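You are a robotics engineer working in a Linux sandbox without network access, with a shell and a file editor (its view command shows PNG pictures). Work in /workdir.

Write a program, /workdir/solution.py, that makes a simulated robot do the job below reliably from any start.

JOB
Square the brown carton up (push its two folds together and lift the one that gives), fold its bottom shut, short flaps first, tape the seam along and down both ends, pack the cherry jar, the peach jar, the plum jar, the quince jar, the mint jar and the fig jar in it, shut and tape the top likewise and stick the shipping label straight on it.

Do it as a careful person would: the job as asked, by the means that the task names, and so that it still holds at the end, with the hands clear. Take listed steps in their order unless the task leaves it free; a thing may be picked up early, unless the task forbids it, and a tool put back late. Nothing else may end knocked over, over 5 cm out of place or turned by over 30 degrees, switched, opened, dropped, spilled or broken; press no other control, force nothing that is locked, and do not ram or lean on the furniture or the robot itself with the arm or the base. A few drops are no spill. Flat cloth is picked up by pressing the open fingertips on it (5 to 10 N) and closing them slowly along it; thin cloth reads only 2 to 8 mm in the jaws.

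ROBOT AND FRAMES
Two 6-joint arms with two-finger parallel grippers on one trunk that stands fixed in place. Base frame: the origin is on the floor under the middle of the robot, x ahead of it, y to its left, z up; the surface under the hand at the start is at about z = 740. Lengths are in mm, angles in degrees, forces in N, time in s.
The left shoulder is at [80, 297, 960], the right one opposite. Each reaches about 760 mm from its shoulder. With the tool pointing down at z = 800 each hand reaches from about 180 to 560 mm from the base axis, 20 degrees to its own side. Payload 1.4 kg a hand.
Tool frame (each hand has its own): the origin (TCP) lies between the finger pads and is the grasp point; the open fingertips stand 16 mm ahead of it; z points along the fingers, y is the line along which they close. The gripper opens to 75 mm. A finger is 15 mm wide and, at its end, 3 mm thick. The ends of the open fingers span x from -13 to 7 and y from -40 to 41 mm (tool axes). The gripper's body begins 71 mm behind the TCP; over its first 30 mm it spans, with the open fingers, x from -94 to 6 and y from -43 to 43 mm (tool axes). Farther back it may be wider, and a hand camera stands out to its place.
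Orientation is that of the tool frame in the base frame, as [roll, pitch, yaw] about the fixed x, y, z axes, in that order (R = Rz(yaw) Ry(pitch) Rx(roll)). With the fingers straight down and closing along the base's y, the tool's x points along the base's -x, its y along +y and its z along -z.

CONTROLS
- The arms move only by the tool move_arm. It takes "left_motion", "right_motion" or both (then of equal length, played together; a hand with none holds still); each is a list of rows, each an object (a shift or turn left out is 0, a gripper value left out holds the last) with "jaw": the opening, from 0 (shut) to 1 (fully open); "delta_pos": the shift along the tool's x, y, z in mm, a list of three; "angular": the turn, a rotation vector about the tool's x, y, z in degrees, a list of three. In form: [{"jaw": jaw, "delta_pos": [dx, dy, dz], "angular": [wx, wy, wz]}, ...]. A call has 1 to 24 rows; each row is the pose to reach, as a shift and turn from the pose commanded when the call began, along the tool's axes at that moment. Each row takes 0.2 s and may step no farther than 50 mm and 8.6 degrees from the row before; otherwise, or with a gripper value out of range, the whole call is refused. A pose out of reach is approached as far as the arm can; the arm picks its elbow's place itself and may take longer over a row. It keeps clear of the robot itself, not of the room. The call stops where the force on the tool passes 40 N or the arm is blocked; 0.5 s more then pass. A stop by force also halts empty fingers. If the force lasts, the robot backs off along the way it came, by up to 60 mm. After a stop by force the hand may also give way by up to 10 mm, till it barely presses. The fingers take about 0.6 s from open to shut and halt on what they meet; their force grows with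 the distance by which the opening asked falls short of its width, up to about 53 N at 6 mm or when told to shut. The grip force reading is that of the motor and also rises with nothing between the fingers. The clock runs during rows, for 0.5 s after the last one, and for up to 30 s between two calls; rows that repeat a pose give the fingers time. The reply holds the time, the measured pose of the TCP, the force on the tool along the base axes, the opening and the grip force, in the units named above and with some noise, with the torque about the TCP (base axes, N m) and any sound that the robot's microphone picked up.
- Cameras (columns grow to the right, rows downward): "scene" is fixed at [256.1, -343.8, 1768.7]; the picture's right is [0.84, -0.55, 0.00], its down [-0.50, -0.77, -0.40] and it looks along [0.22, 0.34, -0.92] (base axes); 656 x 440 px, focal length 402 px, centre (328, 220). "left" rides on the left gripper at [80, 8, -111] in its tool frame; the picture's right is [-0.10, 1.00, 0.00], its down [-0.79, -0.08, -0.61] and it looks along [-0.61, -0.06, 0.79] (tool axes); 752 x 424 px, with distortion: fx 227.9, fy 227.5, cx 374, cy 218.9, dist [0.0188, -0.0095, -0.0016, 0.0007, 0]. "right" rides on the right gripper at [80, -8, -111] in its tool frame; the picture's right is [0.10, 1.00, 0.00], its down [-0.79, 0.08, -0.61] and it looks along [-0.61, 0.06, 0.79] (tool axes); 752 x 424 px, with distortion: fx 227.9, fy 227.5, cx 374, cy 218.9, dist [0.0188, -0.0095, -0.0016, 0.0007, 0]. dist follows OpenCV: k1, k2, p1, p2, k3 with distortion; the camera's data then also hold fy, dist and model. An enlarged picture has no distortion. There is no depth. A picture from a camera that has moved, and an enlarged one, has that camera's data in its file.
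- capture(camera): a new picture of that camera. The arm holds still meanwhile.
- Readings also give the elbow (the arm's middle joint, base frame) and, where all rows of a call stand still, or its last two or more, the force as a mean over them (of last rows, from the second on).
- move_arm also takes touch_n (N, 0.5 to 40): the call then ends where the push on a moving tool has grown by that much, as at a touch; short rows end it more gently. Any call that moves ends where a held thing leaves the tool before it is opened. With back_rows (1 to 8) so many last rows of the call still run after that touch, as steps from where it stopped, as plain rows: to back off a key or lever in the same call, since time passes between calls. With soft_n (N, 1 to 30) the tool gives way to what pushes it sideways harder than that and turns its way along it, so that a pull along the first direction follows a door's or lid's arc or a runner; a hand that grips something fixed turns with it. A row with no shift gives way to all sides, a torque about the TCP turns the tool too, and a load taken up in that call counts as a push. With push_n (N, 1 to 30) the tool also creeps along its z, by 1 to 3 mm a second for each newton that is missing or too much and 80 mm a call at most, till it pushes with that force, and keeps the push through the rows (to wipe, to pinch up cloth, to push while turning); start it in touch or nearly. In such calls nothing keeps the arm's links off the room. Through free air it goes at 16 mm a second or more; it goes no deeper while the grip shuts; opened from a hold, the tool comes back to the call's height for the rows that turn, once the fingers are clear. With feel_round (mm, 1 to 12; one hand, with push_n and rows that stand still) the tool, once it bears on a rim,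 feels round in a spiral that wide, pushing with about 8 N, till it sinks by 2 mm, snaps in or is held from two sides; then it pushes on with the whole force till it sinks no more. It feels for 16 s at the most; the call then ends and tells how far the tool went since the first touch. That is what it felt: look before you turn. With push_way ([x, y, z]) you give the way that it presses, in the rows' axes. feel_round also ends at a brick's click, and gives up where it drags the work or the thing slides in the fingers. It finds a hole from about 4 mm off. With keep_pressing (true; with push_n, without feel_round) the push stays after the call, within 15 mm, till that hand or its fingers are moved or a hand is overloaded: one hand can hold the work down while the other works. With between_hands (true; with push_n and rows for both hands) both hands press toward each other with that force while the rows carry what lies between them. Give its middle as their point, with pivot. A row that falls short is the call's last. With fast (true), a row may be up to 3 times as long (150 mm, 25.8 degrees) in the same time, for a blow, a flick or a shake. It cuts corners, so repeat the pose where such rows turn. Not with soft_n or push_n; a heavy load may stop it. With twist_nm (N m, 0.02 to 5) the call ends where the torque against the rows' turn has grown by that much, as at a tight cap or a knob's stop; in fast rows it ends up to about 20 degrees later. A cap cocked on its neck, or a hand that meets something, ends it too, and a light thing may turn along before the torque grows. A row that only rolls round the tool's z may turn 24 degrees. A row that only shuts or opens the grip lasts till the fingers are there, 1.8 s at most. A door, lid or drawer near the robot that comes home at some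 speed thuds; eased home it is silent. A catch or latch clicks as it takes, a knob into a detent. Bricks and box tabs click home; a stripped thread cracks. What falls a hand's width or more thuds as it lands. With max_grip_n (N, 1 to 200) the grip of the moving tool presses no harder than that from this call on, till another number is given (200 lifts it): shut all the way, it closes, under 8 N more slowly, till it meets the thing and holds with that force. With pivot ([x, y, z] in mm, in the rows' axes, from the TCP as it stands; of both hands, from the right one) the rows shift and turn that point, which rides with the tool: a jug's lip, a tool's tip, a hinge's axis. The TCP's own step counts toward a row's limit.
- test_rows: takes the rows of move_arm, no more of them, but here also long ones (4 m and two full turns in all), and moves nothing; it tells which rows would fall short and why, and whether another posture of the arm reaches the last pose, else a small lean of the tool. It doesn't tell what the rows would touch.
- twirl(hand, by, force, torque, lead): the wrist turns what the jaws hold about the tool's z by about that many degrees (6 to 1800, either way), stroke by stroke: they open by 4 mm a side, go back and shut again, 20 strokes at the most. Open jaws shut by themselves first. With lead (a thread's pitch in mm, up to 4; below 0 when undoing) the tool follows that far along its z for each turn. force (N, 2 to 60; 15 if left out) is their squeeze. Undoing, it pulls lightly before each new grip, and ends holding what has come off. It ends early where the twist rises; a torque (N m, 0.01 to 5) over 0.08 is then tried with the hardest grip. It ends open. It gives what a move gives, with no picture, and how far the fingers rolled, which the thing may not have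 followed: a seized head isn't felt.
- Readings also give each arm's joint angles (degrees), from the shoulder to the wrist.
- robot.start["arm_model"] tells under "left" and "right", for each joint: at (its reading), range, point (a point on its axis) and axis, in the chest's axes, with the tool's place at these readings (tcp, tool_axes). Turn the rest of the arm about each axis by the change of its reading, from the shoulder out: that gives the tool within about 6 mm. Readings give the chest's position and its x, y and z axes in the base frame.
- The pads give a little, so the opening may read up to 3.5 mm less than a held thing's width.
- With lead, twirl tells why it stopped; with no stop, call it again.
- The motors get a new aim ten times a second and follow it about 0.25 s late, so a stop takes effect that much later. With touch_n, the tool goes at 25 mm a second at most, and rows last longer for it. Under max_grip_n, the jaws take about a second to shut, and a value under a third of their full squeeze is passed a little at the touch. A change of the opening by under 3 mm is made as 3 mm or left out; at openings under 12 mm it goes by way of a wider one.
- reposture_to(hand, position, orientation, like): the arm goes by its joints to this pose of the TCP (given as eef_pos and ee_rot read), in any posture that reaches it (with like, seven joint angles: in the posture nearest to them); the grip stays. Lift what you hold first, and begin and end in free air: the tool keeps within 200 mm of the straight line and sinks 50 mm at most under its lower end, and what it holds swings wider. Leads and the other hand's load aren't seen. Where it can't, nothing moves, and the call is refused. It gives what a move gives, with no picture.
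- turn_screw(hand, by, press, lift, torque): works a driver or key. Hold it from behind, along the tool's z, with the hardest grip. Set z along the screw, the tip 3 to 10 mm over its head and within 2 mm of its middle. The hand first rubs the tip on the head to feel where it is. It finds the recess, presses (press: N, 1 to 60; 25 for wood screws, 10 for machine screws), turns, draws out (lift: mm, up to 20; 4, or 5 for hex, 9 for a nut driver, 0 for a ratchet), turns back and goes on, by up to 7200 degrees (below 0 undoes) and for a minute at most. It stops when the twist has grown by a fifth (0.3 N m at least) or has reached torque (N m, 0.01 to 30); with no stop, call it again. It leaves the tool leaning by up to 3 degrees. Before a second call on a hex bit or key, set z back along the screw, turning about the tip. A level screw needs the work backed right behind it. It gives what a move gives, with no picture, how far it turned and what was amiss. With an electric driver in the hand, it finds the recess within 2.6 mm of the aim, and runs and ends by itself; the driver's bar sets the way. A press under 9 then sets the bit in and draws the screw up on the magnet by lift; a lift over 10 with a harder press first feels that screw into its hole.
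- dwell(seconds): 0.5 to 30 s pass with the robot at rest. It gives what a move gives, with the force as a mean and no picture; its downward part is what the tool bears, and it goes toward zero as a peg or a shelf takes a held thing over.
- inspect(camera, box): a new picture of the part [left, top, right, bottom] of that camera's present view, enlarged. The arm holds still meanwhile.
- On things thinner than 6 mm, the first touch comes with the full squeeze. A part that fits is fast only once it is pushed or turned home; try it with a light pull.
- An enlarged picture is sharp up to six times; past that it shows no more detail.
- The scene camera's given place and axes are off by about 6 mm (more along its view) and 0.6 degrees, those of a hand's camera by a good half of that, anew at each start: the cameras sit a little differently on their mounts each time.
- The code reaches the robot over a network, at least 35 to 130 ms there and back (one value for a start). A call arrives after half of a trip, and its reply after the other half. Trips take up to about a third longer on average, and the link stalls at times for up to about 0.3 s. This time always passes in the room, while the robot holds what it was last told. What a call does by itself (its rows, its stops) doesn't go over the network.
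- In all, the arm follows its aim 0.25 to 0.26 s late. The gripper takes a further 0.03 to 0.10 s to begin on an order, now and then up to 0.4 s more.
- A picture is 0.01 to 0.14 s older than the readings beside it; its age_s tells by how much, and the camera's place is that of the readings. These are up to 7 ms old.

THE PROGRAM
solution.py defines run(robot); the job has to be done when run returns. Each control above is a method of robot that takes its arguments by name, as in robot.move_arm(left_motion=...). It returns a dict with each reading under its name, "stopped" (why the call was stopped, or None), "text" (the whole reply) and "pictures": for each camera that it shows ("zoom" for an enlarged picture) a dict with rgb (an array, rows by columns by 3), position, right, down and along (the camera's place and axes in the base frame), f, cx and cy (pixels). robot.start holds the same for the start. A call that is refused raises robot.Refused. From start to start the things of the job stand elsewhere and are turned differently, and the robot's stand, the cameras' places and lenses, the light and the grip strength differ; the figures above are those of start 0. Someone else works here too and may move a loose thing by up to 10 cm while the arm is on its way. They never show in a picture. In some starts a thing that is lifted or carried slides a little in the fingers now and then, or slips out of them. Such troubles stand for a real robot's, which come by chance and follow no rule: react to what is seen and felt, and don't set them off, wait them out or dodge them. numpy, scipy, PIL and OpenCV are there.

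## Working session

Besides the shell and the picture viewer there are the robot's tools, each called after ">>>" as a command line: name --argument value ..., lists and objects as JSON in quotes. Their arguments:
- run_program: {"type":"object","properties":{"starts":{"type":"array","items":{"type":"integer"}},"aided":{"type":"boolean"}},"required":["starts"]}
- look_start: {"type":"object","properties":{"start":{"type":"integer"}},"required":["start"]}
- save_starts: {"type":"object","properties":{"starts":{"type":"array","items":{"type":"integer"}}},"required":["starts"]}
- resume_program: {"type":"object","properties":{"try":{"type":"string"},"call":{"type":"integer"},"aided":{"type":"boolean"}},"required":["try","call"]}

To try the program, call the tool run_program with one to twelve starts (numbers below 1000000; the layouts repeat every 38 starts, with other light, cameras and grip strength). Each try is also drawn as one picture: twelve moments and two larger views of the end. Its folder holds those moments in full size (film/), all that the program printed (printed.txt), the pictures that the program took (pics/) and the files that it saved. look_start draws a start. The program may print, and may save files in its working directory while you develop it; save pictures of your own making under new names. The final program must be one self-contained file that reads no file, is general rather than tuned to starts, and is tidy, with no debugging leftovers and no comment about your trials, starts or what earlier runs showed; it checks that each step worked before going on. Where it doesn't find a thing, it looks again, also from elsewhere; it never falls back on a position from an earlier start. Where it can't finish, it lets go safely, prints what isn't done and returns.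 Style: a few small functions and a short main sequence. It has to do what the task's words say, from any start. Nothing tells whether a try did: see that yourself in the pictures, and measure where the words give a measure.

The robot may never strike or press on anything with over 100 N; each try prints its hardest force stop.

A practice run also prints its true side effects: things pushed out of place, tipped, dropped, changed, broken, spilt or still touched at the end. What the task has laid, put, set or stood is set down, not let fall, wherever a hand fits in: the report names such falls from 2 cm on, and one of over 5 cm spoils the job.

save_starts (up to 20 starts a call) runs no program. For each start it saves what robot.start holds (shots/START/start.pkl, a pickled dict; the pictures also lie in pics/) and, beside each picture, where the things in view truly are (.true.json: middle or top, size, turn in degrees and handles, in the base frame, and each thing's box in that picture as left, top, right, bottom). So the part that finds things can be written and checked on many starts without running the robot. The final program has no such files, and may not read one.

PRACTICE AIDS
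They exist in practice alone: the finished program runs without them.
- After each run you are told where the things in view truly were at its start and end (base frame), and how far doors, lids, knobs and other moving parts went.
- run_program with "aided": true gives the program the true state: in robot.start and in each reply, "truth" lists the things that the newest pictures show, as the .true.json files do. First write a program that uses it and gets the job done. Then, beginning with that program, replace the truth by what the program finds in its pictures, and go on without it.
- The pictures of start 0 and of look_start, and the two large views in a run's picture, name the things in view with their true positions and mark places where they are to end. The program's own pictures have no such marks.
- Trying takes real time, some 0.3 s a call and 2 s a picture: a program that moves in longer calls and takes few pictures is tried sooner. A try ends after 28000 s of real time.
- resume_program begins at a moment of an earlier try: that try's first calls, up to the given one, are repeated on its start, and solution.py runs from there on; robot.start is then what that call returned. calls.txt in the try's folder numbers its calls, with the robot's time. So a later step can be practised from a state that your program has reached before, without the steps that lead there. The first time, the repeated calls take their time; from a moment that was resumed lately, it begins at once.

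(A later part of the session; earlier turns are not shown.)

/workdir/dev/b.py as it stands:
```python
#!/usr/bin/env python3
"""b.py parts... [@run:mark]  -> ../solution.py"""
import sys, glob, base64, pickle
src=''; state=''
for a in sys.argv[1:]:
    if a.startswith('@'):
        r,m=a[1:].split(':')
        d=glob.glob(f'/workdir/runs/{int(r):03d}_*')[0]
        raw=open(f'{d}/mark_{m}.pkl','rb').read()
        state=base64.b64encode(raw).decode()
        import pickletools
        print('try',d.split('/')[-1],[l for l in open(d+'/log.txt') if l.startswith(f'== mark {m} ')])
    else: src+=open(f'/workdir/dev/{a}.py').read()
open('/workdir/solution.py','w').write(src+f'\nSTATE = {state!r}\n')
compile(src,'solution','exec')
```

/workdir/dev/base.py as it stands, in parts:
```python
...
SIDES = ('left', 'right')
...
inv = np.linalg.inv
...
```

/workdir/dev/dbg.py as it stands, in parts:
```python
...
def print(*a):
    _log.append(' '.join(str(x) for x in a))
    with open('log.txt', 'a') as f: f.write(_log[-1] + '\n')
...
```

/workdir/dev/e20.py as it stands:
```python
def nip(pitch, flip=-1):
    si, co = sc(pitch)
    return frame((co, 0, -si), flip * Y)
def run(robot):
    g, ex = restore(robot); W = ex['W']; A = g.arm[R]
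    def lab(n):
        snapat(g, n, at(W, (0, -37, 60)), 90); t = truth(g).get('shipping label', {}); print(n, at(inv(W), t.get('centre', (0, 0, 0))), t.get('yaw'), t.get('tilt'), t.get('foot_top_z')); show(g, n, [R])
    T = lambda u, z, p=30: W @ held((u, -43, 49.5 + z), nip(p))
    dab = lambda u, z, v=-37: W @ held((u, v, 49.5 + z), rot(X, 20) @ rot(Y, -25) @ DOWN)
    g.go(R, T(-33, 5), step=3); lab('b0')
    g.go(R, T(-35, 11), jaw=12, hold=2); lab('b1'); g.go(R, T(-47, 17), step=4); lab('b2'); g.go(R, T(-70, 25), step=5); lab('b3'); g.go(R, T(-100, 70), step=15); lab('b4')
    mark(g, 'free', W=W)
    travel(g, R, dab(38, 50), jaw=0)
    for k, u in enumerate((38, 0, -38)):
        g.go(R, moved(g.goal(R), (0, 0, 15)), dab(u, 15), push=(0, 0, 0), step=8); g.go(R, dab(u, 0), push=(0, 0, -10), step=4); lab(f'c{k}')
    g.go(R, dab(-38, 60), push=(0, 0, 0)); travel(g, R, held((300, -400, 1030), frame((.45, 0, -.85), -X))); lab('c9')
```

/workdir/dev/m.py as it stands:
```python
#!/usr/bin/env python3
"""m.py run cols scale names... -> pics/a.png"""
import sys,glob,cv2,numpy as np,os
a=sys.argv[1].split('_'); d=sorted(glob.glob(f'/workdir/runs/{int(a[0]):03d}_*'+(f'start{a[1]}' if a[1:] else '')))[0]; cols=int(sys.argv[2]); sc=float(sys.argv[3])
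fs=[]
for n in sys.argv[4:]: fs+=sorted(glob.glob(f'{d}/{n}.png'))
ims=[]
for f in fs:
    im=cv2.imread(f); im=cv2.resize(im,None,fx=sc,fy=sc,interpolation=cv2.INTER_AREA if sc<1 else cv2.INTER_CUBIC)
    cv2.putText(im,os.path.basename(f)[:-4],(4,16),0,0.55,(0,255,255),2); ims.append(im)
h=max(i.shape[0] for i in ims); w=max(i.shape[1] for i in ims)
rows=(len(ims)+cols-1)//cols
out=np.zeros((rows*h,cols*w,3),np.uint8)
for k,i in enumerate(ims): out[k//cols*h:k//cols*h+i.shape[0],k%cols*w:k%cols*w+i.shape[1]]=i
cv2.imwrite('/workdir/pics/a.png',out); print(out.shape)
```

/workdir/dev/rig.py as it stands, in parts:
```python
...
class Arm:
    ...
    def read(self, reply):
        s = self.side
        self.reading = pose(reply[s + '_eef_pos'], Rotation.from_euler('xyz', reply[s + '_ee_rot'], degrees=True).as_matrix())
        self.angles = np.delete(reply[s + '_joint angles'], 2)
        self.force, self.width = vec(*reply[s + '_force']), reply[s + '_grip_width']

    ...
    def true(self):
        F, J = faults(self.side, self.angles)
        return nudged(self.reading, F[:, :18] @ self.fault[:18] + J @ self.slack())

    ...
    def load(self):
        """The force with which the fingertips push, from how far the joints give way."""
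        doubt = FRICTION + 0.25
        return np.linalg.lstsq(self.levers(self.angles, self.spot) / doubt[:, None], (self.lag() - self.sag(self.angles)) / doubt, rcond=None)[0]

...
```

View /workdir/pics/a.png

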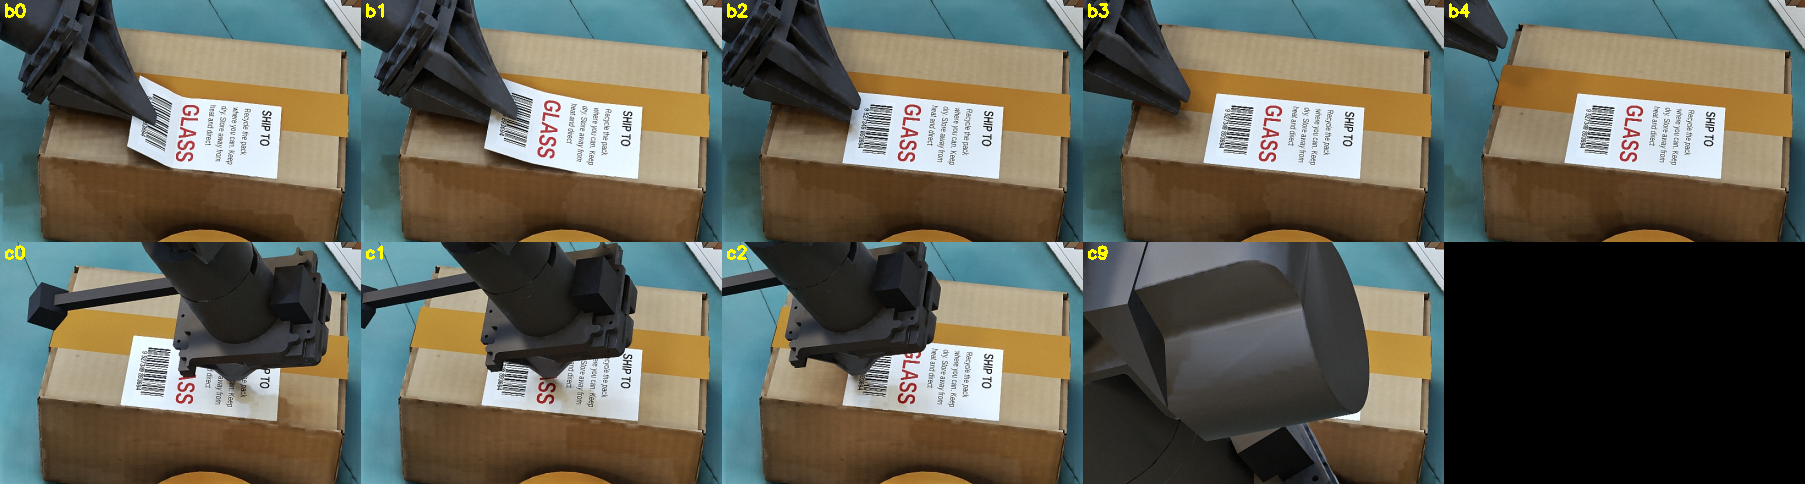

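```bash
cd /workdir/dev
cut -c1-200 ../runs/019*/log.txt | head -60; ./m.py 19 4 0.6 'a?'; cat cal1.py | head -95 | cut -c1-220
```

```text
   >> ["right hand out of reach, approached as far as the arm can: row 6 (row 6: the arm would meet the robot's body; short by 10.0 mm and 0.0 degrees)"]
[3 8s] | l [427 136 762] off [-10 -0 -2] r[-1 3 1] P[2 -3 -17] w0.0 | r [300 -39 774] off [1 2 2] r[1 -0 0] P[0 -0 -1] w21.6
[4 9s] at | l [428 136 762] off [-9 -0 -2] r[-1 3 1] P[2 -3 -17] w0.0 | r [319 -33 765] off [-1 6 2] r[0 -1 2] P[11 4 -9] w21.3
[6 13s] in | l [436 133 763] off [-1 -3 -2] r[-2 1 1] P[1 -1 -15] w0.0 | r [334 -42 778] off [-13 -2 -16] r[-2 4 2] P[4 0 2] w21.8
[8 14s] pinch | l [439 133 763] off [2 -4 -2] r[-2 0 1] P[0 -0 -13] w0.0 | r [339 -46 784] off [-8 -1 -9] r[-3 2 3] P[6 2 -0] w4.2
       bbf:-18 bw:178 fbf:0 lbf:0 ltf:0 lw:2 rbf:-0 [('bro', [451.0, 108.0, 742.0], -85.0, 0)]
== mark pinch call 9
[13 22s] 30 | l [427 240 752] off [2 2 -1] r[-1 -1 -0] P[-0 -2 -9] w0.0 | r [348 -11 867] off [0 10 6] r[2 -2 1] P[1 3 -3] w2.5
       bbf:-11 bw:178 fbf:0 lbf:0 ltf:-1 lw:2 rbf:-0 [('bro', [457.0, 133.0, 792.0], -89.0, 24)]
[15 25s] 90 | l [428 242 752] off [3 4 -1] r[-1 -2 -1] P[-0 -4 -12] w0.0 | r [350 104 951] off [3 -6 13] r[0 -4 -3] P[6 8 -10] w3.4
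       bbf:-7 bw:105 fbf:0 lbf:0 ltf:-1 lw:75 rbf:-1 [('bro', [449.0, 129.0, 762.0], -95.0, 12)]
[17 28s] over | l [427 135 756] off [2 4 -2] r[1 -1 0] P[1 -4 -1] w0.0 | r [354 12 952] off [7 8 14] r[2 -4 0] P[2 4 -6] w3.4
       bbf:-8 bw:96 fbf:0 lbf:0 ltf:-1 lw:84 rbf:-1 [('bro', [454.0, 22.0, 762.0], -92.0, 11)]
   >> ['stopped in row 8 (right hand): the held thing left the tool; the commanded pose is now the measured one']
       bbf:0 bw:154 fbf:0 lbf:0 ltf:-1 lw:26 rbf:0 [('bro', [488.0, 109.0, 742.0], -77.0, 0)]
[22 35s] 150 | l [420 250 902] off [0 0 0] r[0 0 0] P[0 -0 -0] w0.0 | r [341 136 859] off [-6 3 -3] r[0 1 0] P[3 1 -4] w0.0
       bbf:0 bw:154 fbf:0 lbf:0 ltf:-1 lw:26 rbf:0 [('bro', [488.0, 109.0, 742.0], -77.0, 0)]
[24 38s] 90 | l [420 250 903] off [0 0 0] r[0 0 0] P[0 -0 -0] w0.0 | r [348 10 944] off [1 6 7] r[2 -1 1] P[3 1 -3] w0.0
       bbf:0 bw:154 fbf:0 lbf:0 ltf:-1 lw:26 rbf:0 [('bro', [488.0, 109.0, 742.0], -77.0, 0)]
       box [500.1  44.5 763.4] x [-14.  91.  38.] z [ 96.  22. -18.]
== mark square call 25
[26 42s] up | l [420 250 903] off [0 0 0] r[0 0 0] P[0 -0 -0] w0.0 | r [452 -52 973] off [-2 4 4] r[2 -1 0] P[-0 -1 -2] w0.0
       bbf:0 bw:154 lbf:0 ltf:-1 lw:26 rbf:0 rw:26 [('bro', [488.0, 109.0, 742.0], -77.0, 0)]
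       box [504.3  37.6 768.9] x [-24.  94.  23.] z [97. 25.  1.]
       bbf:0 bw:154 fbf:0 lbf:0 ltf:-1 lw:26 rbf:0 [('bro', [488.0, 109.0, 742.0], -77.0, 0)]
       box [500.1  44.5 763.4] x [-14.  91.  38.] z [ 96.  22. -18.]
       bbf:0 bw:154 fbf:0 lbf:0 ltf:-1 lw:26 rbf:0 [('bro', [488.0, 109.0, 742.0], -77.0, 0)]
       box [500.1  44.5 763.4] x [-14.  91.  38.] z [ 96.  22. -18.]
== mark stand call 33
(792, 1804, 3)
from base import *
import pickle,glob,sys
from scipy.optimize import least_squares
from scipy.ndimage import map_coordinates, gaussian_filter1d
np.set_printoptions(precision=1,suppress=True,linewidth=200)
def campose(p): return pose(p['position'],Rotation.from_matrix(np.column_stack([p['right'],p['down'],p['along']])).as_matrix())
def proj(p,C,P):
    d=at(inv(C),P); z=np.maximum(d[...,2],1); x=d[...,0]/z;y=d[...,1]/z
    r2=np.minimum(x*x+y*y,4)
    k1,k2,p1,p2,k3=p.get('dist',np.zeros(5))
    s=1+k1*r2+k2*r2*r2
    return np.stack([p['cx']+p['f']*(x*s+2*p1*x*y+p2*(r2+2*x*x)),p['cy']+p.get('fy',p['f'])*(y*s+p1*(r2+2*y*y)+2*p2*x*y)],-1)
def seg(a,b,n,ch,inward):
    a,b=vec(*a),vec(*b); t=(np.arange(n)+.5)/n
    return [(a+(b-a)*s,unit(b-a),vec(*inward),ch) for s in t]
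def model(tr,C,sh):
    E=[]; c=C[:3,3]
    zt=lambda y: 752.5 if y<70 else 751-(y-70)*.035
    for sx in (-1,1):
        near=(c[0]-440)*sx>120
        for (y0,y1,l) in ((-140,60,sh[0]),(80,210,sh[1])):
            if near: E+=seg((440+sx*l,y0,zt(y0)),(440+sx*l,y1,zt(y1)),10,3,(-sx,0,0))
            else: E+=seg((440+sx*l,y0,zt(y0)),(440+sx*l,y1,zt(y1)),10,0,(-sx,0,0))
        if c[1]>-150: E+=seg((440+sx*55,-150+sh[2],752.5),(440+sx*112,-150+sh[2],752.5),6,0,(0,1,0))
        if c[1]<220: E+=seg((440+sx*55,220-sh[3],746),(440+sx*112,220-sh[3],746),6,0,(0,-1,0))
    for t in tr:
        if t['name'].endswith('jar') and c[2]>850:
            for a in np.arange(10)*.628:
                d=vec(np.cos(a),np.sin(a),0); E.append((vec(*t['centre'][:2],801)+sh[4]*d,np.cross(Z,d),-d,1))
    for s in (-1,1):
        E+=seg((475,-390+38*s,815),(575,-390+38*s,815),6,2,(0,-s,0)); E+=seg((525+57*s,-420,815),(525+57*s,-360,815),5,2,(-s,0,0))
    return [np.array(x) for x in zip(*E)]
def chans(rgb):
    f=cv2.GaussianBlur(rgb.astype('f4'),(0,0),.6); R,G,B=f.transpose(2,0,1)
    return np.array([(R-B)*1.0+.3*R,B*1.,(R+G+B)/3,R*1.0])
def measure(p,C,M,ch,rad,hand):
    P,T,N,k=M
    u=proj(p,C,P); t=proj(p,C,P+T)-u; n=np.stack([-t[:,1],t[:,0]],1); n/=np.linalg.norm(n,axis=1)[:,None]+1e-9
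    n*=np.sign(((proj(p,C,P+N)-u)*n).sum(1))[:,None]
    s=np.arange(-rad-2,rad+2.01,.25); S=u[:,None]+s[None,:,None]*n[:,None]
    prof=map_coordinates(ch,[np.broadcast_to(k[:,None],S.shape[:2]),S[...,1]-.5*0,S[...,0]-.5*0],order=1,mode='nearest')
    g=gaussian_filter1d(prof,2,axis=1,order=1)[:,8:-8]*4; s=s[8:-8]
    i=(g*np.exp(-(s/rad)**2*.5)).argmax(1); st=g[np.arange(len(i)),i]
    h,w=ch.shape[1:]
    ok=(st>8)&(u[:,0]>8)&(u[:,0]<w-8)&(u[:,1]>4)&(u[:,1]<h-4)&(at(inv(C),P)[:,2]>30)&(i>0)&(i<len(s)-1)
    if hand: ok&=~((u[:,1]>185)&(np.abs(u[:,0]-374)<18+(u[:,1]-185)*.85))
    return ok,u+s[i][:,None]*n,n
def delta(C,x): return C@pose(x[:3],turn(x[3:]))
def solve(p,C,tr,sh,hand=True):
    ch=chans(p['rgb'])
    R,G,B=p['rgb'].astype('f4').transpose(2,0,1); q=(R-B)/(R+G+B+20)
    card=cv2.GaussianBlur(((q>.1)&(q<.27)&(R>90)).astype('f4')-(q<-.05),(0,0),2)
    gx,gy=np.meshgrid(np.arange(290,600,10),np.arange(-180,260,10)); gx=gx.ravel();gy=gy.ravel()
    G3=np.stack([gx,gy,0*gx+750],1); w=np.where((abs(gx-440)<120)&(gy>-150)&(gy<220),1,-1.5)
    def score(x):
        u=proj(p,delta(C,np.r_[0,0,0,x]),G3); return -(map_coordinates(card,[u[:,1],u[:,0]],order=1)*w).sum()
    from scipy.optimize import minimize
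    best=min((minimize(score,x0,method='Nelder-Mead',options=dict(initial_simplex=x0+np.vstack([np.zeros(3),2*np.eye(3)]),xatol=.05,fatol=.5)) for x0 in (np.zeros(3),)),key=lambda r:r.fun)
    x=np.r_[0,0,0,best.x]
    for rad in (9,7,5,4,3,2,2):
        M=model(tr,delta(C,x),sh); ok,U,n=measure(p,delta(C,x),M,ch,rad,hand)
        f=lambda x: np.r_[((proj(p,delta(C,x),M[0][ok])-U[ok])*n[ok]).sum(1),x[:3]/100,x[3:]/30]
        r=least_squares(f,x,loss='cauchy',f_scale=rad/5); x=r.x
    sd=np.sqrt(np.diag(np.linalg.inv(r.jac.T@r.jac)))*.4
    return delta(C,x),M,ok,U,n,np.median(abs(r.fun)),sd
if __name__=='__main__':
  for st in (29,37):
    d=f'../runs/009_start{st}'; tr={}
    fs=sorted(glob.glob(d+'/left*.pkl')+glob.glob(d+'/right*.pkl')); Ds=[pickle.load(open(f,'rb')) for f in fs]
    for D in Ds:
        for t in D['now']['truth']: tr[t['name']]=t
    tr=list(tr.values()); sh=vec(121.3,117.2,1.9,2.8,19.7)
    for it in range(1):
        res=[solve(D['pic'],campose(D['pic']),tr,sh) for D in Ds]
        def f(s):
            out=[]
            for D,(C,M,ok,U,n,e,sd) in zip(Ds,res):
                out.append(((proj(D['pic'],C,model(tr,C,s)[0][ok])-U[ok])*n[ok]).sum(1))
            return np.concatenate(out)
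        sh=least_squares(f,sh,loss='cauchy',f_scale=.5).x; print(sh)
    out=[];ims=[]
    for fn,D,(C,M,ok,U,n,e,sd) in zip(fs,Ds,res):
        s='left' if 'left' in fn else 'right'; now=D['now']
        T=pose(now[s+'_eef_pos'],Rotation.from_euler('xyz',now[s+'_ee_rot'],degrees=True).as_matrix())
        Tt=C@inv(campose(D['pic']))@T
        out.append(dict(s=s,T=T,Tt=Tt,C=C,C0=campose(D['pic']),q=np.delete(now[s+'_joint angles'],2),sd=sd,e=e,n=ok.sum(),aim=D["aim"][s],sgn=D["aim"]["sgn"],F=now[s+"_force"],M=now[s+"_ft_torque"]))
        qt=joints(s,Tt)
        if 0: print(fn[-11:-4],ok.sum(),round(e,2),round(max(sd[:3]),1),'dp',Tt[:3,3]-T[:3,3],'dr',rotvec(T[:3,:3].T@Tt[:3,:3]),'dq',None if qt is None else qt-joints(s,T))
        im=D['pic']['rgb'][:,:,::-1].copy()
        for u in proj(D['pic'],C,M[0][ok]): cv2.circle(im,tuple(int(round(v)) for v in u),1,(255,0,255),-1)
        ims.append(im)
    pickle.dump(out,open(f'cal{st}.pkl','wb'))
  cv2.imwrite('../pics/a.png',np.vstack([np.hstack(ims[0:2]),np.hstack(ims[22:24])]))
```

View /workdir/pics/a.png

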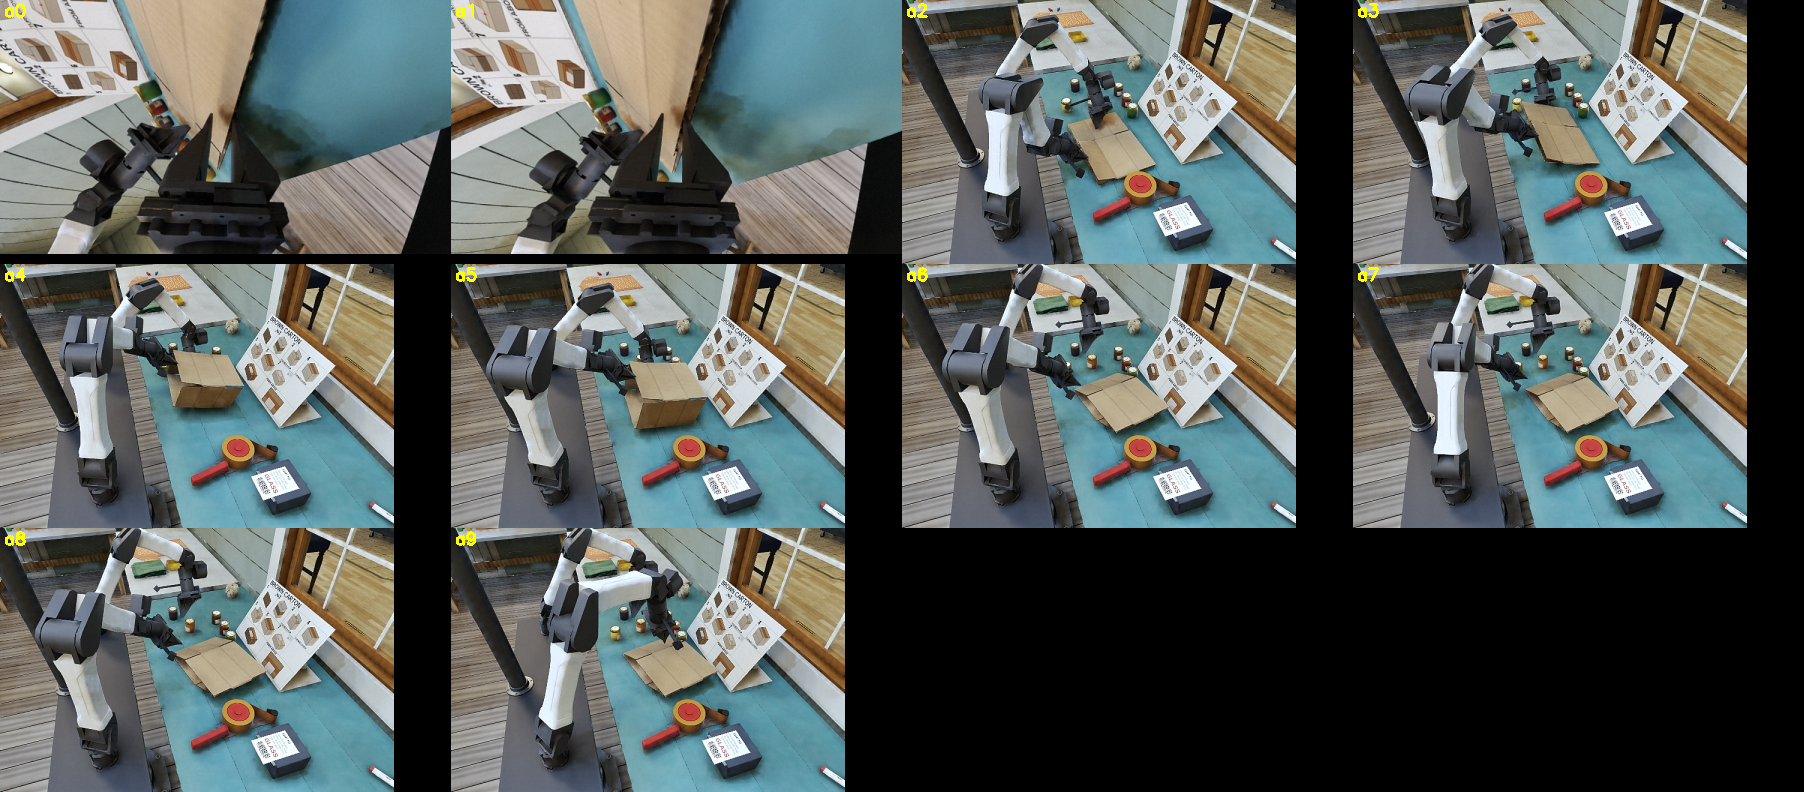

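```bash
cd /workdir/dev; cat lay.py | cut -c1-200; python3 - <<'EOF'
import json,glob,numpy as np
def things(n):
    d={}
    for f in glob.glob(f'/workdir/shots/{n}/pics/*.true.json'):
        for t in json.load(open(f))['things']: d[t['name']]=t
    return d
names=set()
for n in range(38):
    d=things(n); names|=set(d)
    f=lambda k: '%4d %4d %4d'%(*d[k]['centre'][:2],d[k]['yaw']) if k in d else '   -    -    -'
    print('%2d'%n,'| carton',f('brown carton'),'| board',f('leaflet'),'| label',f('shipping label'),'| gun',f('red tape gun'),'| pen',f('marker pen'))
print([n for n in names if 'carton' not in n])
EOF
```

```text
import json,glob,pickle,cv2,numpy as np
def things(n):
    T={}
    for f in sorted(glob.glob(f'/workdir/shots/{n}/pics/*.true.json')):
        for t in json.load(open(f))['things']: T[t['name']]=t
    return T
def orth(p,z=740,x=(100,900),y=(-650,650),mm=4):
    xs=np.arange(x[1],x[0],-mm); ys=np.arange(y[1],y[0],-mm)
    P=np.stack(np.broadcast_arrays(xs[:,None],ys[None,:],z),-1).astype(float)-p['position']
    d=P@np.array(p['along'])
    u=p['cx']+p['f']*(P@np.array(p['right']))/d; v=p['cy']+p['f']*(P@np.array(p['down']))/d
    return cv2.remap(p['rgb'][:,:,::-1].copy(),u.astype('f4'),v.astype('f4'),cv2.INTER_LINEAR)
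if __name__=='__main__':
    ims=[]
    for n in range(38):
        s=pickle.load(open(f'/workdir/shots/{n}/start.pkl','rb')); T=things(n)
        im=orth(s['pictures']['scene'],mm=5); px=lambda c:(int((650-c[1])/5),int((900-c[0])/5))
        for k,t in T.items():
            if 'jar' in k and 'centre' in t: cv2.circle(im,px(t['centre']),5,(0,0,255),1)
        for x in (300,500,700): cv2.line(im,px((x,-20)),px((x,20)),(255,255,0),1)
        cv2.putText(im,str(n),(3,14),0,.5,(0,255,255),1); ims.append(im)
    ims+=[ims[0]*0]*4
    cv2.imwrite('/workdir/pics/a.png',np.vstack([np.hstack(ims[i:i+6]) for i in range(0,42,6)]))
 0 | carton    -    -    - | board    -    -    - | label  539 -456  -91 | gun    -    -    - | pen    -    -    -
 1 | carton    -    -    - | board    -    -    - | label  539 -361 -113 | gun    -    -    - | pen    -    -    -
 2 | carton    -    -    - | board    -    -    - | label  583 -451 -117 | gun    -    -    - | pen    -    -    -
 3 | carton    -    -    - | board    -    -    - | label  479 -476  -70 | gun    -    -    - | pen    -    -    -
 4 | carton  436   45  -55 | board    -    -    - | label  576 -488  -86 | gun    -    -    - | pen    -    -    -
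 5 | carton    -    -    - | board    -    -    - | label  524 -460  -82 | gun  525 -291    8 | pen    -    -    -
 6 | carton  347   32  -78 | board    -    -    - | label  600 -421  -86 | gun    -    -    - | pen    -    -    -
 7 | carton  443   69  -88 | board    -    -    - | label  534 -477  -74 | gun    -    -    - | pen    -    -    -
 8 | carton    -    -    - | board    -    -    - | label  557 -515  -94 | gun    -    -    - | pen    -    -    -
 9 | carton  508  115  -87 | board    -    -    - | label  552 -402  -97 | gun    -    -    - | pen    -    -    -
10 | carton  411   72  -93 | board    -    -    - | label  539 -483  -71 | gun    -    -    - | pen    -    -    -
11 | carton    -    -    - | board    -    -    - | label  398 -480  -95 | gun    -    -    - | pen    -    -    -
12 | carton    -    -    - | board    -    -    - | label  389 -437 -109 | gun    -    -    - | pen    -    -    -
13 | carton  469   20  -77 | board    -    -    - | label  608 -487  -53 | gun    -    -    - | pen    -    -    -
14 | carton  332   53  -79 | board    -    -    - | label  544 -447 -103 | gun  484 -282    9 | pen    -    -    -
15 | carton  404   42  -84 | board    -    -    - | label  567 -471  -93 | gun    -    -    - | pen    -    -    -
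16 | carton  460   21  -96 | board    -    -    - | label  751 -509 -107 | gun    -    -    - | pen    -    -    -
17 | carton    -    -    - | board    -    -    - | label  501 -387  -56 | gun    -    -    - | pen    -    -    -
18 | carton  390  160  -90 | board    -    -    - | label  475 -340  -90 | gun  399 -196   10 | pen    -    -    -
19 | carton  326    8  -56 | board    -    -    - | label  357 -545  -66 | gun    -    -    - | pen    -    -    -
20 | carton  332   91  -91 | board    -    -    - | label  386 -473 -109 | gun    -    -    - | pen    -    -    -
21 | carton    -    -    - | board    -    -    - | label  537 -365 -116 | gun  386 -186    4 | pen    -    -    -
22 | carton  340   10  -90 | board    -    -    - | label  425 -490  -90 | gun    -    -    - | pen    -    -    -
23 | carton  404   51  -94 | board    -    -    - | label  515 -457 -124 | gun    -    -    - | pen    -    -    -
24 | carton  457   89  -93 | board    -    -    - | label  458 -439  -72 | gun    -    -    - | pen    -    -    -
25 | carton    -    -    - | board    -    -    - | label  494 -496  -86 | gun    -    -    - | pen    -    -    -
26 | carton  404  137   -6 | board    -    -    - | label  389 -399 -102 | gun    -    -    - | pen    -    -    -
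27 | carton  400  116  -91 | board    -    -    - | label  568 -431  -91 | gun    -    -    - | pen    -    -    -
28 | carton    -    -    - | board    -    -    - | label  609 -395  -94 | gun    -    -    - | pen    -    -    -
29 | carton  440  110  -90 | board    -    -    - | label  525 -390  -90 | gun  449 -246   10 | pen    -    -    -
30 | carton    -    -    - | board    -    -    - | label  559 -413 -112 | gun  448 -238   10 | pen    -    -    -
31 | carton  507   46  -80 | board    -    -    - | label  530 -473 -108 | gun  465 -307   -3 | pen    -    -    -
32 | carton  390   24  -88 | board    -    -    - | label  560 -513  -93 | gun    -    -    - | pen    -    -    -
33 | carton    -    -    - | board    -    -    - | label  575 -390  -90 | gun  499 -246   10 | pen    -    -    -
34 | carton    -    -    - | board    -    -    - | label  706 -473  -85 | gun    -    -    - | pen    -    -    -
35 | carton  426   64  -71 | board    -    -    - | label  552 -469  -84 | gun    -    -    - | pen    -    -    -
36 | carton    -    -    - | board    -    -    - | label  473 -397  -57 | gun    -    -    - | pen    -    -    -
37 | carton  440  110  -90 | board    -    -    - | label  525 -390  -90 | gun    -    -    - | pen    -    -    -
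['label feeder', 'quince jar', 'fig jar', 'cherry jar', 'mint jar', 'shipping label', 'red tape gun', 'peach jar', 'plum jar']
```

```bash
cd /workdir/dev; python3 lay.py
```

```text
(no output)
```

View /workdir/pics/a.png

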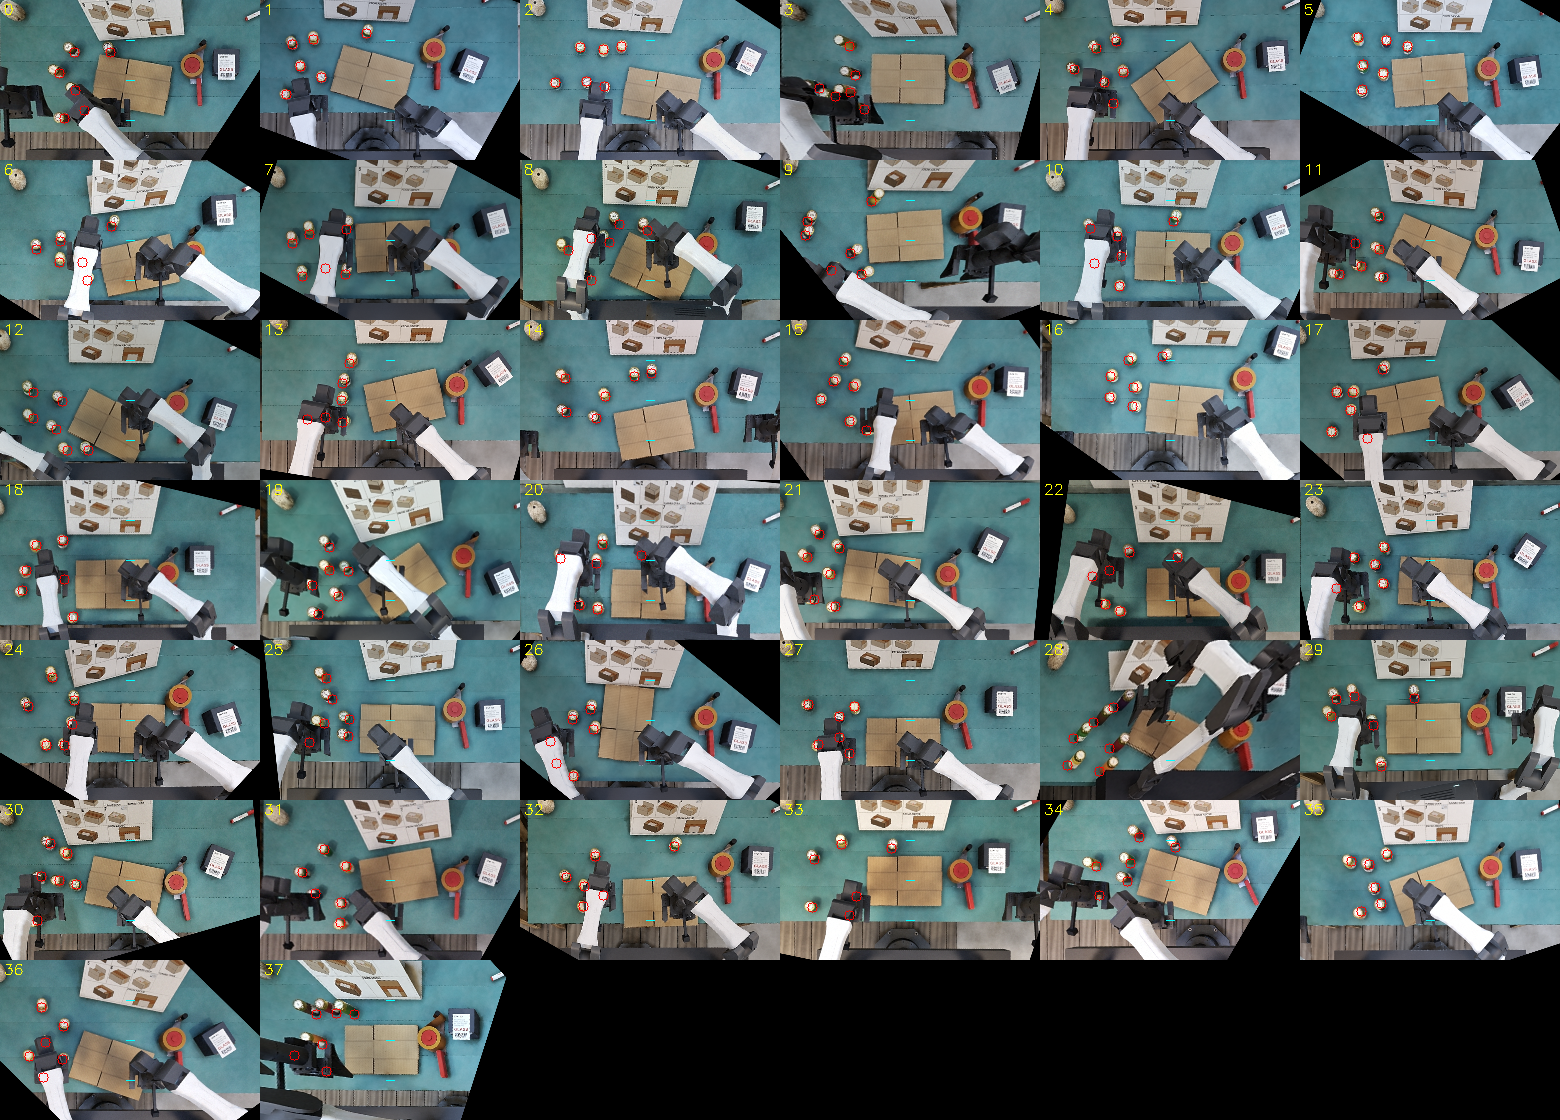

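```bash
mkdir -p /workdir/src; cd /workdir/src
cat > geo.py <<'EOF'
"""Erects, packs, tapes and labels a carton. Millimetres, degrees and newtons; poses are 4 x 4 matrices in the base frame."""
import cv2
import numpy as np
from numpy.linalg import inv, norm
from scipy.ndimage import gaussian_filter1d, map_coordinates
from scipy.optimize import linear_sum_assignment
from scipy.spatial.transform import Rotation

TABLE = 740.0
LEFT, RIGHT = SIDES = ('left', 'right')
SIGN = {LEFT: 1, RIGHT: -1}
X, Y, Z = np.eye(3)
DOWN = np.diag([-1.0, 1.0, -1.0])


class Trouble(Exception):
    """A step did not go as meant."""


# ---------------------------------------------------------------- geometry

def vec(*v):
    return np.array(v, float)


def unit(v):
    return np.asarray(v, float) / norm(v, axis=-1, keepdims=True)


def sincos(deg):
    return np.sin(np.radians(deg)), np.cos(np.radians(deg))


def bearing(v):
    return np.degrees(np.arctan2(v[1], v[0]))


def wrapped(deg, period=360):
    return (deg + period / 2) % period - period / 2


def turn(w):
    return cv2.Rodrigues(np.radians(np.asarray(w, float)))[0]


def rot(axis, deg):
    return turn(unit(axis) * deg)


def rotvec(R):
    return np.degrees(Rotation.from_matrix(R).as_rotvec())


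def frame(z, x):
    """Axes with the third along z and the first as near to x as can be."""
    z = unit(z)
    x = unit(x - np.dot(x, z) * z)
    return np.column_stack([x, np.cross(z, x), z])


def pose(p, R=np.eye(3)):
    T = np.eye(4)
    T[:3, :3], T[:3, 3] = R, p
    return T


def placed(x, y, yaw, z=TABLE):
    return pose((x, y, z), rot(Z, yaw))


def held(p, R, spot=(0, 0, 16)):
    """The pose with axes R that brings this spot of the tool (by default its tip) to p."""
    return pose(p - R @ vec(*spot), R)


def at(T, p):
    return np.asarray(p, float) @ np.swapaxes(T[..., :3, :3], -1, -2) + (T[:3, 3] if T.ndim == 2 else T[..., None, :3, 3])


def raised(T, height):
    return pose(T[:3, 3] + height * Z, T[:3, :3])


def nudged(T, twist):
    return pose(T[:3, 3] + twist[:3], turn(twist[3:]) @ T[:3, :3])


def gap(A, B):
    """The shift and turn that take pose A to pose B."""
    return np.r_[B[:3, 3] - A[:3, 3], rotvec(B[:3, :3] @ A[:3, :3].T)]


def between(A, B, share):
    return nudged(A, share * gap(A, B))


def grid(*axes):
    return np.stack(np.meshgrid(*axes, indexing='ij'), -1).reshape(-1, len(axes)).astype(float)


# ---------------------------------------------------------------- the arms' build

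LIMITS = np.array([[-148, 148], [-88, 118], [2, 175], [-88, 88], [2, 178], [-118, 118]], float)
WRIST, LENS = vec(-44, 0, -166.3), vec(80, 0, -111)
STIFFNESS = vec(5.3, 4.6, 4.6, 0.29, 0.27, 0.18)
FRICTION = vec(0.06, 0.25, 0.15, 0.9, 0.85, 1.0)
BACKLASH = vec(0.16, 0.08, 0.05, 0.45, 0.43, 0.53)
# An arm's hidden faults: joint zeros, sag under gravity, mounting, link lengths, camera mount.
FAULT_MEAN = vec(0, 0, 0, 0, 0, 0, .03, .1, .5, .2, *[0] * 14)
FAULT_SPREAD = vec(1, 1, 1.2, 1.8, 1.5, 2.2, .1, .15, .6, .5, 6, 4, 3, .3, .3, 2, 2, 2, 2.5, 2.5, 2.5, .35, .35, .35)


def chain(side, q):
    """Joint places, joint axes and the tool's pose at the six joint angles q."""
    s = SIGN[side]
    places = [vec(x, 300 * s, z) for x, z in ((60, 919), (80, 960), (80, 1224), (325, 1284), (325, 1210), (325, 1175))]
    T, P, A = np.eye(4), [], []
    for p, a, deg in zip(places, (-s * Z, Y, Y, Y, s * X, s * Z), q - vec(0, 0, 90, 90, 90, 0)):
        P.append(at(T, p))
        A.append(T[:3, :3] @ a)
        T = T @ held(p, turn(a * deg), p)
    return np.array(P), np.array(A), T @ pose((281, 300 * s, 1043.7), DOWN)


def joints(side, T):
    """The joint angles that put the tool at T (one pose or many); the elbow's passes its end where T is too far."""
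    s, R, upper, fore = SIGN[side], T[..., :3, :3], 264, np.hypot(245, 60)
    w = T[..., :3, 3] + R @ WRIST - (60, 300 * s, 960)
    swing = np.arctan2(w[..., 1], w[..., 0])
    c, n = np.cos(swing), np.sin(swing)
    z, x, w = [(c * v[..., 0] + n * v[..., 1], c * v[..., 1] - n * v[..., 0], v[..., 2]) for v in (R[..., 2], R[..., 0], w)]
    pitch, lean = np.arctan2(-z[0], -z[2]), np.arcsin(np.clip(z[1], -1, 1))
    c, n = np.cos(pitch), np.sin(pitch)
    out, up = w[0] + 74 * n - 20, w[2] + 74 * c
    stretch = (out ** 2 + up ** 2 - upper ** 2 - fore ** 2) / (2 * upper * fore)
    bend = np.arccos(np.clip(stretch, -1, 1)) - np.maximum(stretch - 1, 0)
    shoulder = np.arctan2(out, up) - np.arctan2(fore * np.sin(bend), upper + fore * np.cos(bend))
    elbow = bend + np.arctan2(60, 245)
    roll = np.arctan2(-np.sin(lean) * (n * x[0] + c * x[2]) - np.cos(lean) * x[1], n * x[2] - c * x[0])
    wrist = wrapped(pitch - shoulder - elbow + np.pi, 2 * np.pi)
    return np.degrees(np.stack([-s * swing, shoulder, elbow, wrist, np.pi / 2 + s * lean, s * roll], -1))


def margin(side, T):
    """About how many degrees the arm has to spare at T, before a joint's end, full stretch or the trunk."""
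    q = joints(side, T)
    ends = np.minimum(q - LIMITS[:, 0], LIMITS[:, 1] - q).min(-1)
    parts = at(T, [WRIST, LENS + (25, 0, 0)])
    trunk = np.maximum(parts[..., 0] - (185, 150), parts[..., 2] - (975, 945)).min(-1)
    return np.minimum(np.minimum(ends, (q[..., 2] - 28) / 1.5), trunk / 3)


def faults(side, q):
    """How each fault shifts and turns the tool (6 x 24); the first six are the joints' own turns."""
    P, A, T = chain(side, q)

    def spin(axis, centre):
        return np.r_[np.radians(np.cross(axis, T[:3, 3] - centre)), axis]

    def slide(axis):
        return np.r_[axis, 0, 0, 0]

    masses = [(1.45, (P[1] + P[2]) / 2), (1.0, (P[2] + P[3]) / 2), (0.45, 0.3 * P[3] + 0.7 * P[4]), (0.4, P[5]), (0.7, at(T, (-35, 0, -90)))]
    turns = [spin(a, c) for a, c in zip(A, P)]
    sags = [turns[j] * sum(A[j] @ np.cross(c - P[j], -0.00981 * m * Z) for m, c in masses[j - 1:]) for j in (1, 2, 3, 4)]
    mounting = [slide(a) for a in (X, Y, Z)] + [spin(a, P[0]) for a in (X, Y)]
    lengths = [slide(unit(P[j + 1] - P[j])) for j in (1, 2, 3)]
    camera = [slide(a) for a in T[:3, :3].T] + [spin(a, at(T, LENS)) for a in T[:3, :3].T]
    return np.array(turns + sags + mounting + lengths + camera).T


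def gaze(target, azimuth, dip, spin=0, distance=380):
    """The tool's pose from which its camera sees the target clear of the fingers, looking along azimuth and down by dip."""
    R = rot(Z, azimuth) @ rot(Y, dip - 90) @ DOWN @ rot(Z, spin)
    return held(target - distance * R[:, 2], R @ rot(Y, 15), LENS)
EOF
cat > t1.py <<'EOF'
exec(open('geo.py').read())
np.set_printoptions(precision=1,suppress=True,linewidth=200)
rng=np.random.default_rng(0)
for s in SIDES:
    Q=rng.uniform([-60,-30,40,-80,10,-110],[60,80,160,80,170,110],(200,6)); Ts=np.array([chain(s,q)[2] for q in Q])
    e=np.abs(joints(s,Ts)-Q).max(1); print(s,np.median(e),(e>1e-6).sum())
c=vec(430,0,750)
cands=[]
for a in grid(range(-100,21,10),range(25,86,10),range(-120,121,30),(300,380)):
    ok=True
    for d in ((0,0,0),(-60,0,0),(60,0,0)):
        T=gaze(c+d,*a); P=at(T,[(0,0,16),LENS,WRIST,(-94,0,-80)])
        ok&=margin(LEFT,T)>4 and P[:,2].min()>860 and P[:,1].min()>60 and P[:,0].max()<580
    if ok: cands.append(a)
print(len(cands))
# task poses
Q=rng.uniform([-10,0,50,-75,25,-100],[70,65,150,60,150,100],(6000,6)); Ts=np.array([chain(LEFT,q)[2] for q in Q]); p=Ts[:,:3,3]
ok=(p[:,2]>750)&(p[:,2]<1000)&(p[:,0]>300)&(p[:,0]<600)&(np.abs(p[:,1]-80)<250)&(Ts[:,2,2]<0.05)
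Q=Q[ok][:150]; print(len(Q))
Wt=np.diag([1,1,1,1.7,1.7,1.7]); G=sum((Wt@faults(LEFT,q)[:,:18]).T@(Wt@faults(LEFT,q)[:,:18]) for q in Q)/len(Q)
def info(a):
    T=gaze(c,*a); F=faults(LEFT,joints(LEFT,T)); O=np.zeros((6,3)); O[0,0]=O[1,1]=1; O[:,2]=np.r_[np.radians(np.cross(Z,T[:3,3]-c)),Z]
    H=np.hstack([F,-O])/vec(1.2,1.2,1.2,.35,.35,.35)[:,None]; return H.T@H
I=[info(a) for a in cands]; P0=np.diag(1/np.r_[FAULT_SPREAD,3,3,.5]**2)
def cost(J):
    C=inv(J); Gx=np.zeros((27,27)); Gx[:18,:18]=G
    return np.sqrt(np.trace(C@Gx))
for n in (6,8,10):
    sel=[]
    for k in range(n): sel.append(min(range(len(I)),key=lambda i:cost(P0+sum(I[j] for j in sel)+I[i])))
    for _ in range(2):
        for k in range(n): rest=P0+sum(I[j] for j in sel[:k]+sel[k+1:]); sel[k]=min(range(len(I)),key=lambda i:cost(rest+I[i]))
    print(n,cost(P0),cost(P0+sum(I[j] for j in sel)))
    for j in sel: T=gaze(c,*cands[j]); print('  ',cands[j],T[:3,3],joints(LEFT,T))
EOF
python3 t1.py
```

```text
left 8.526512829121202e-14 1
right 7.283063041541027e-14 4
166
150
6 22.067798863538556 4.802090667061421
   [-50.  45.  90. 380.] [278.2 105.3 928.2] [ 63.3 -23.6 153.9   8.2 114.1 -79.7]
   [-20.  45. -90. 300.] [332.3  87.2 871.7] [ 25.4  -1.9 156.4 -20.3  78.9  93.9]
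   [-60.  25. -60. 380.] [357.3 210.  878.5] [ -9.1  17.4 125.3  28.3  32.1 -12.1]
   [ -70.   75. -120.  300.] [446.3  78.3 909.9] [15.8 41.1 72.2 64.3 64.2 64.6]
   [-90.  35. -30. 300.] [454.3 116.8 883.1] [ 13.3  42.8  72.5  62.6  47.6 -49.6]
   [-20.  45. -30. 380.] [298.7  73.6 958. ] [ 39.6  -9.8 123.1  34.1  93.1  45.7]
8 22.067798863538556 4.692051895611278
   [-90.  35. -30. 300.] [454.3 116.8 883.1] [ 13.3  42.8  72.5  62.6  47.6 -49.6]
   [-20.  45. -90. 300.] [332.3  87.2 871.7] [ 25.4  -1.9 156.4 -20.3  78.9  93.9]
   [-70.  35. -90. 380.] [405.  210.6 894.6] [-8.1 36.5 95.4 57.4 34.2 -0.9]
   [-20.  45. -30. 380.] [298.7  73.6 958. ] [ 39.6  -9.8 123.1  34.1  93.1  45.7]
   [-70.  35.  30. 300.] [367.2 101.5 883.1] [ 30.   -0.3 136.9   4.7  70.9 -59.6]
   [-80.  25.  30. 380.] [369.5 203.3 894.6] [  0.4  -3.5 138.5  21.3  41.9 -94.4]
   [-50.  45.  90. 380.] [278.2 105.3 928.2] [ 63.3 -23.6 153.9   8.2 114.1 -79.7]
   [ -70.   75. -120.  300.] [446.3  78.3 909.9] [15.8 41.1 72.2 64.3 64.2 64.6]
10 22.067798863538556 4.610408127223284
   [-90.  35. -30. 300.] [454.3 116.8 883.1] [ 13.3  42.8  72.5  62.6  47.6 -49.6]
   [-20.  45. -90. 300.] [332.3  87.2 871.7] [ 25.4  -1.9 156.4 -20.3  78.9  93.9]
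   [ -70.   45. -120.  380.] [402.7 198.  911.1] [ -7.9  31.4 102.1  52.   36.5  33.7]
   [-20.  45. -30. 380.] [298.7  73.6 958. ] [ 39.6  -9.8 123.1  34.1  93.1  45.7]
   [-90.  35. -30. 300.] [454.3 116.8 883.1] [ 13.3  42.8  72.5  62.6  47.6 -49.6]
   [-70.  25.  30. 380.] [335.1 189.7 894.6] [  7.8 -18.  152.3   7.7  50.9 -73.8]
   [-50.  45.  90. 380.] [278.2 105.3 928.2] [ 63.3 -23.6 153.9   8.2 114.1 -79.7]
   [ -70.   75. -120.  300.] [446.3  78.3 909.9] [15.8 41.1 72.2 64.3 64.2 64.6]
   [-20.  45. -90. 300.] [332.3  87.2 871.7] [ 25.4  -1.9 156.4 -20.3  78.9  93.9]
   [-60.  25. -60. 380.] [357.3 210.  878.5] [ -9.1  17.4 125.3  28.3  32.1 -12.1]
```

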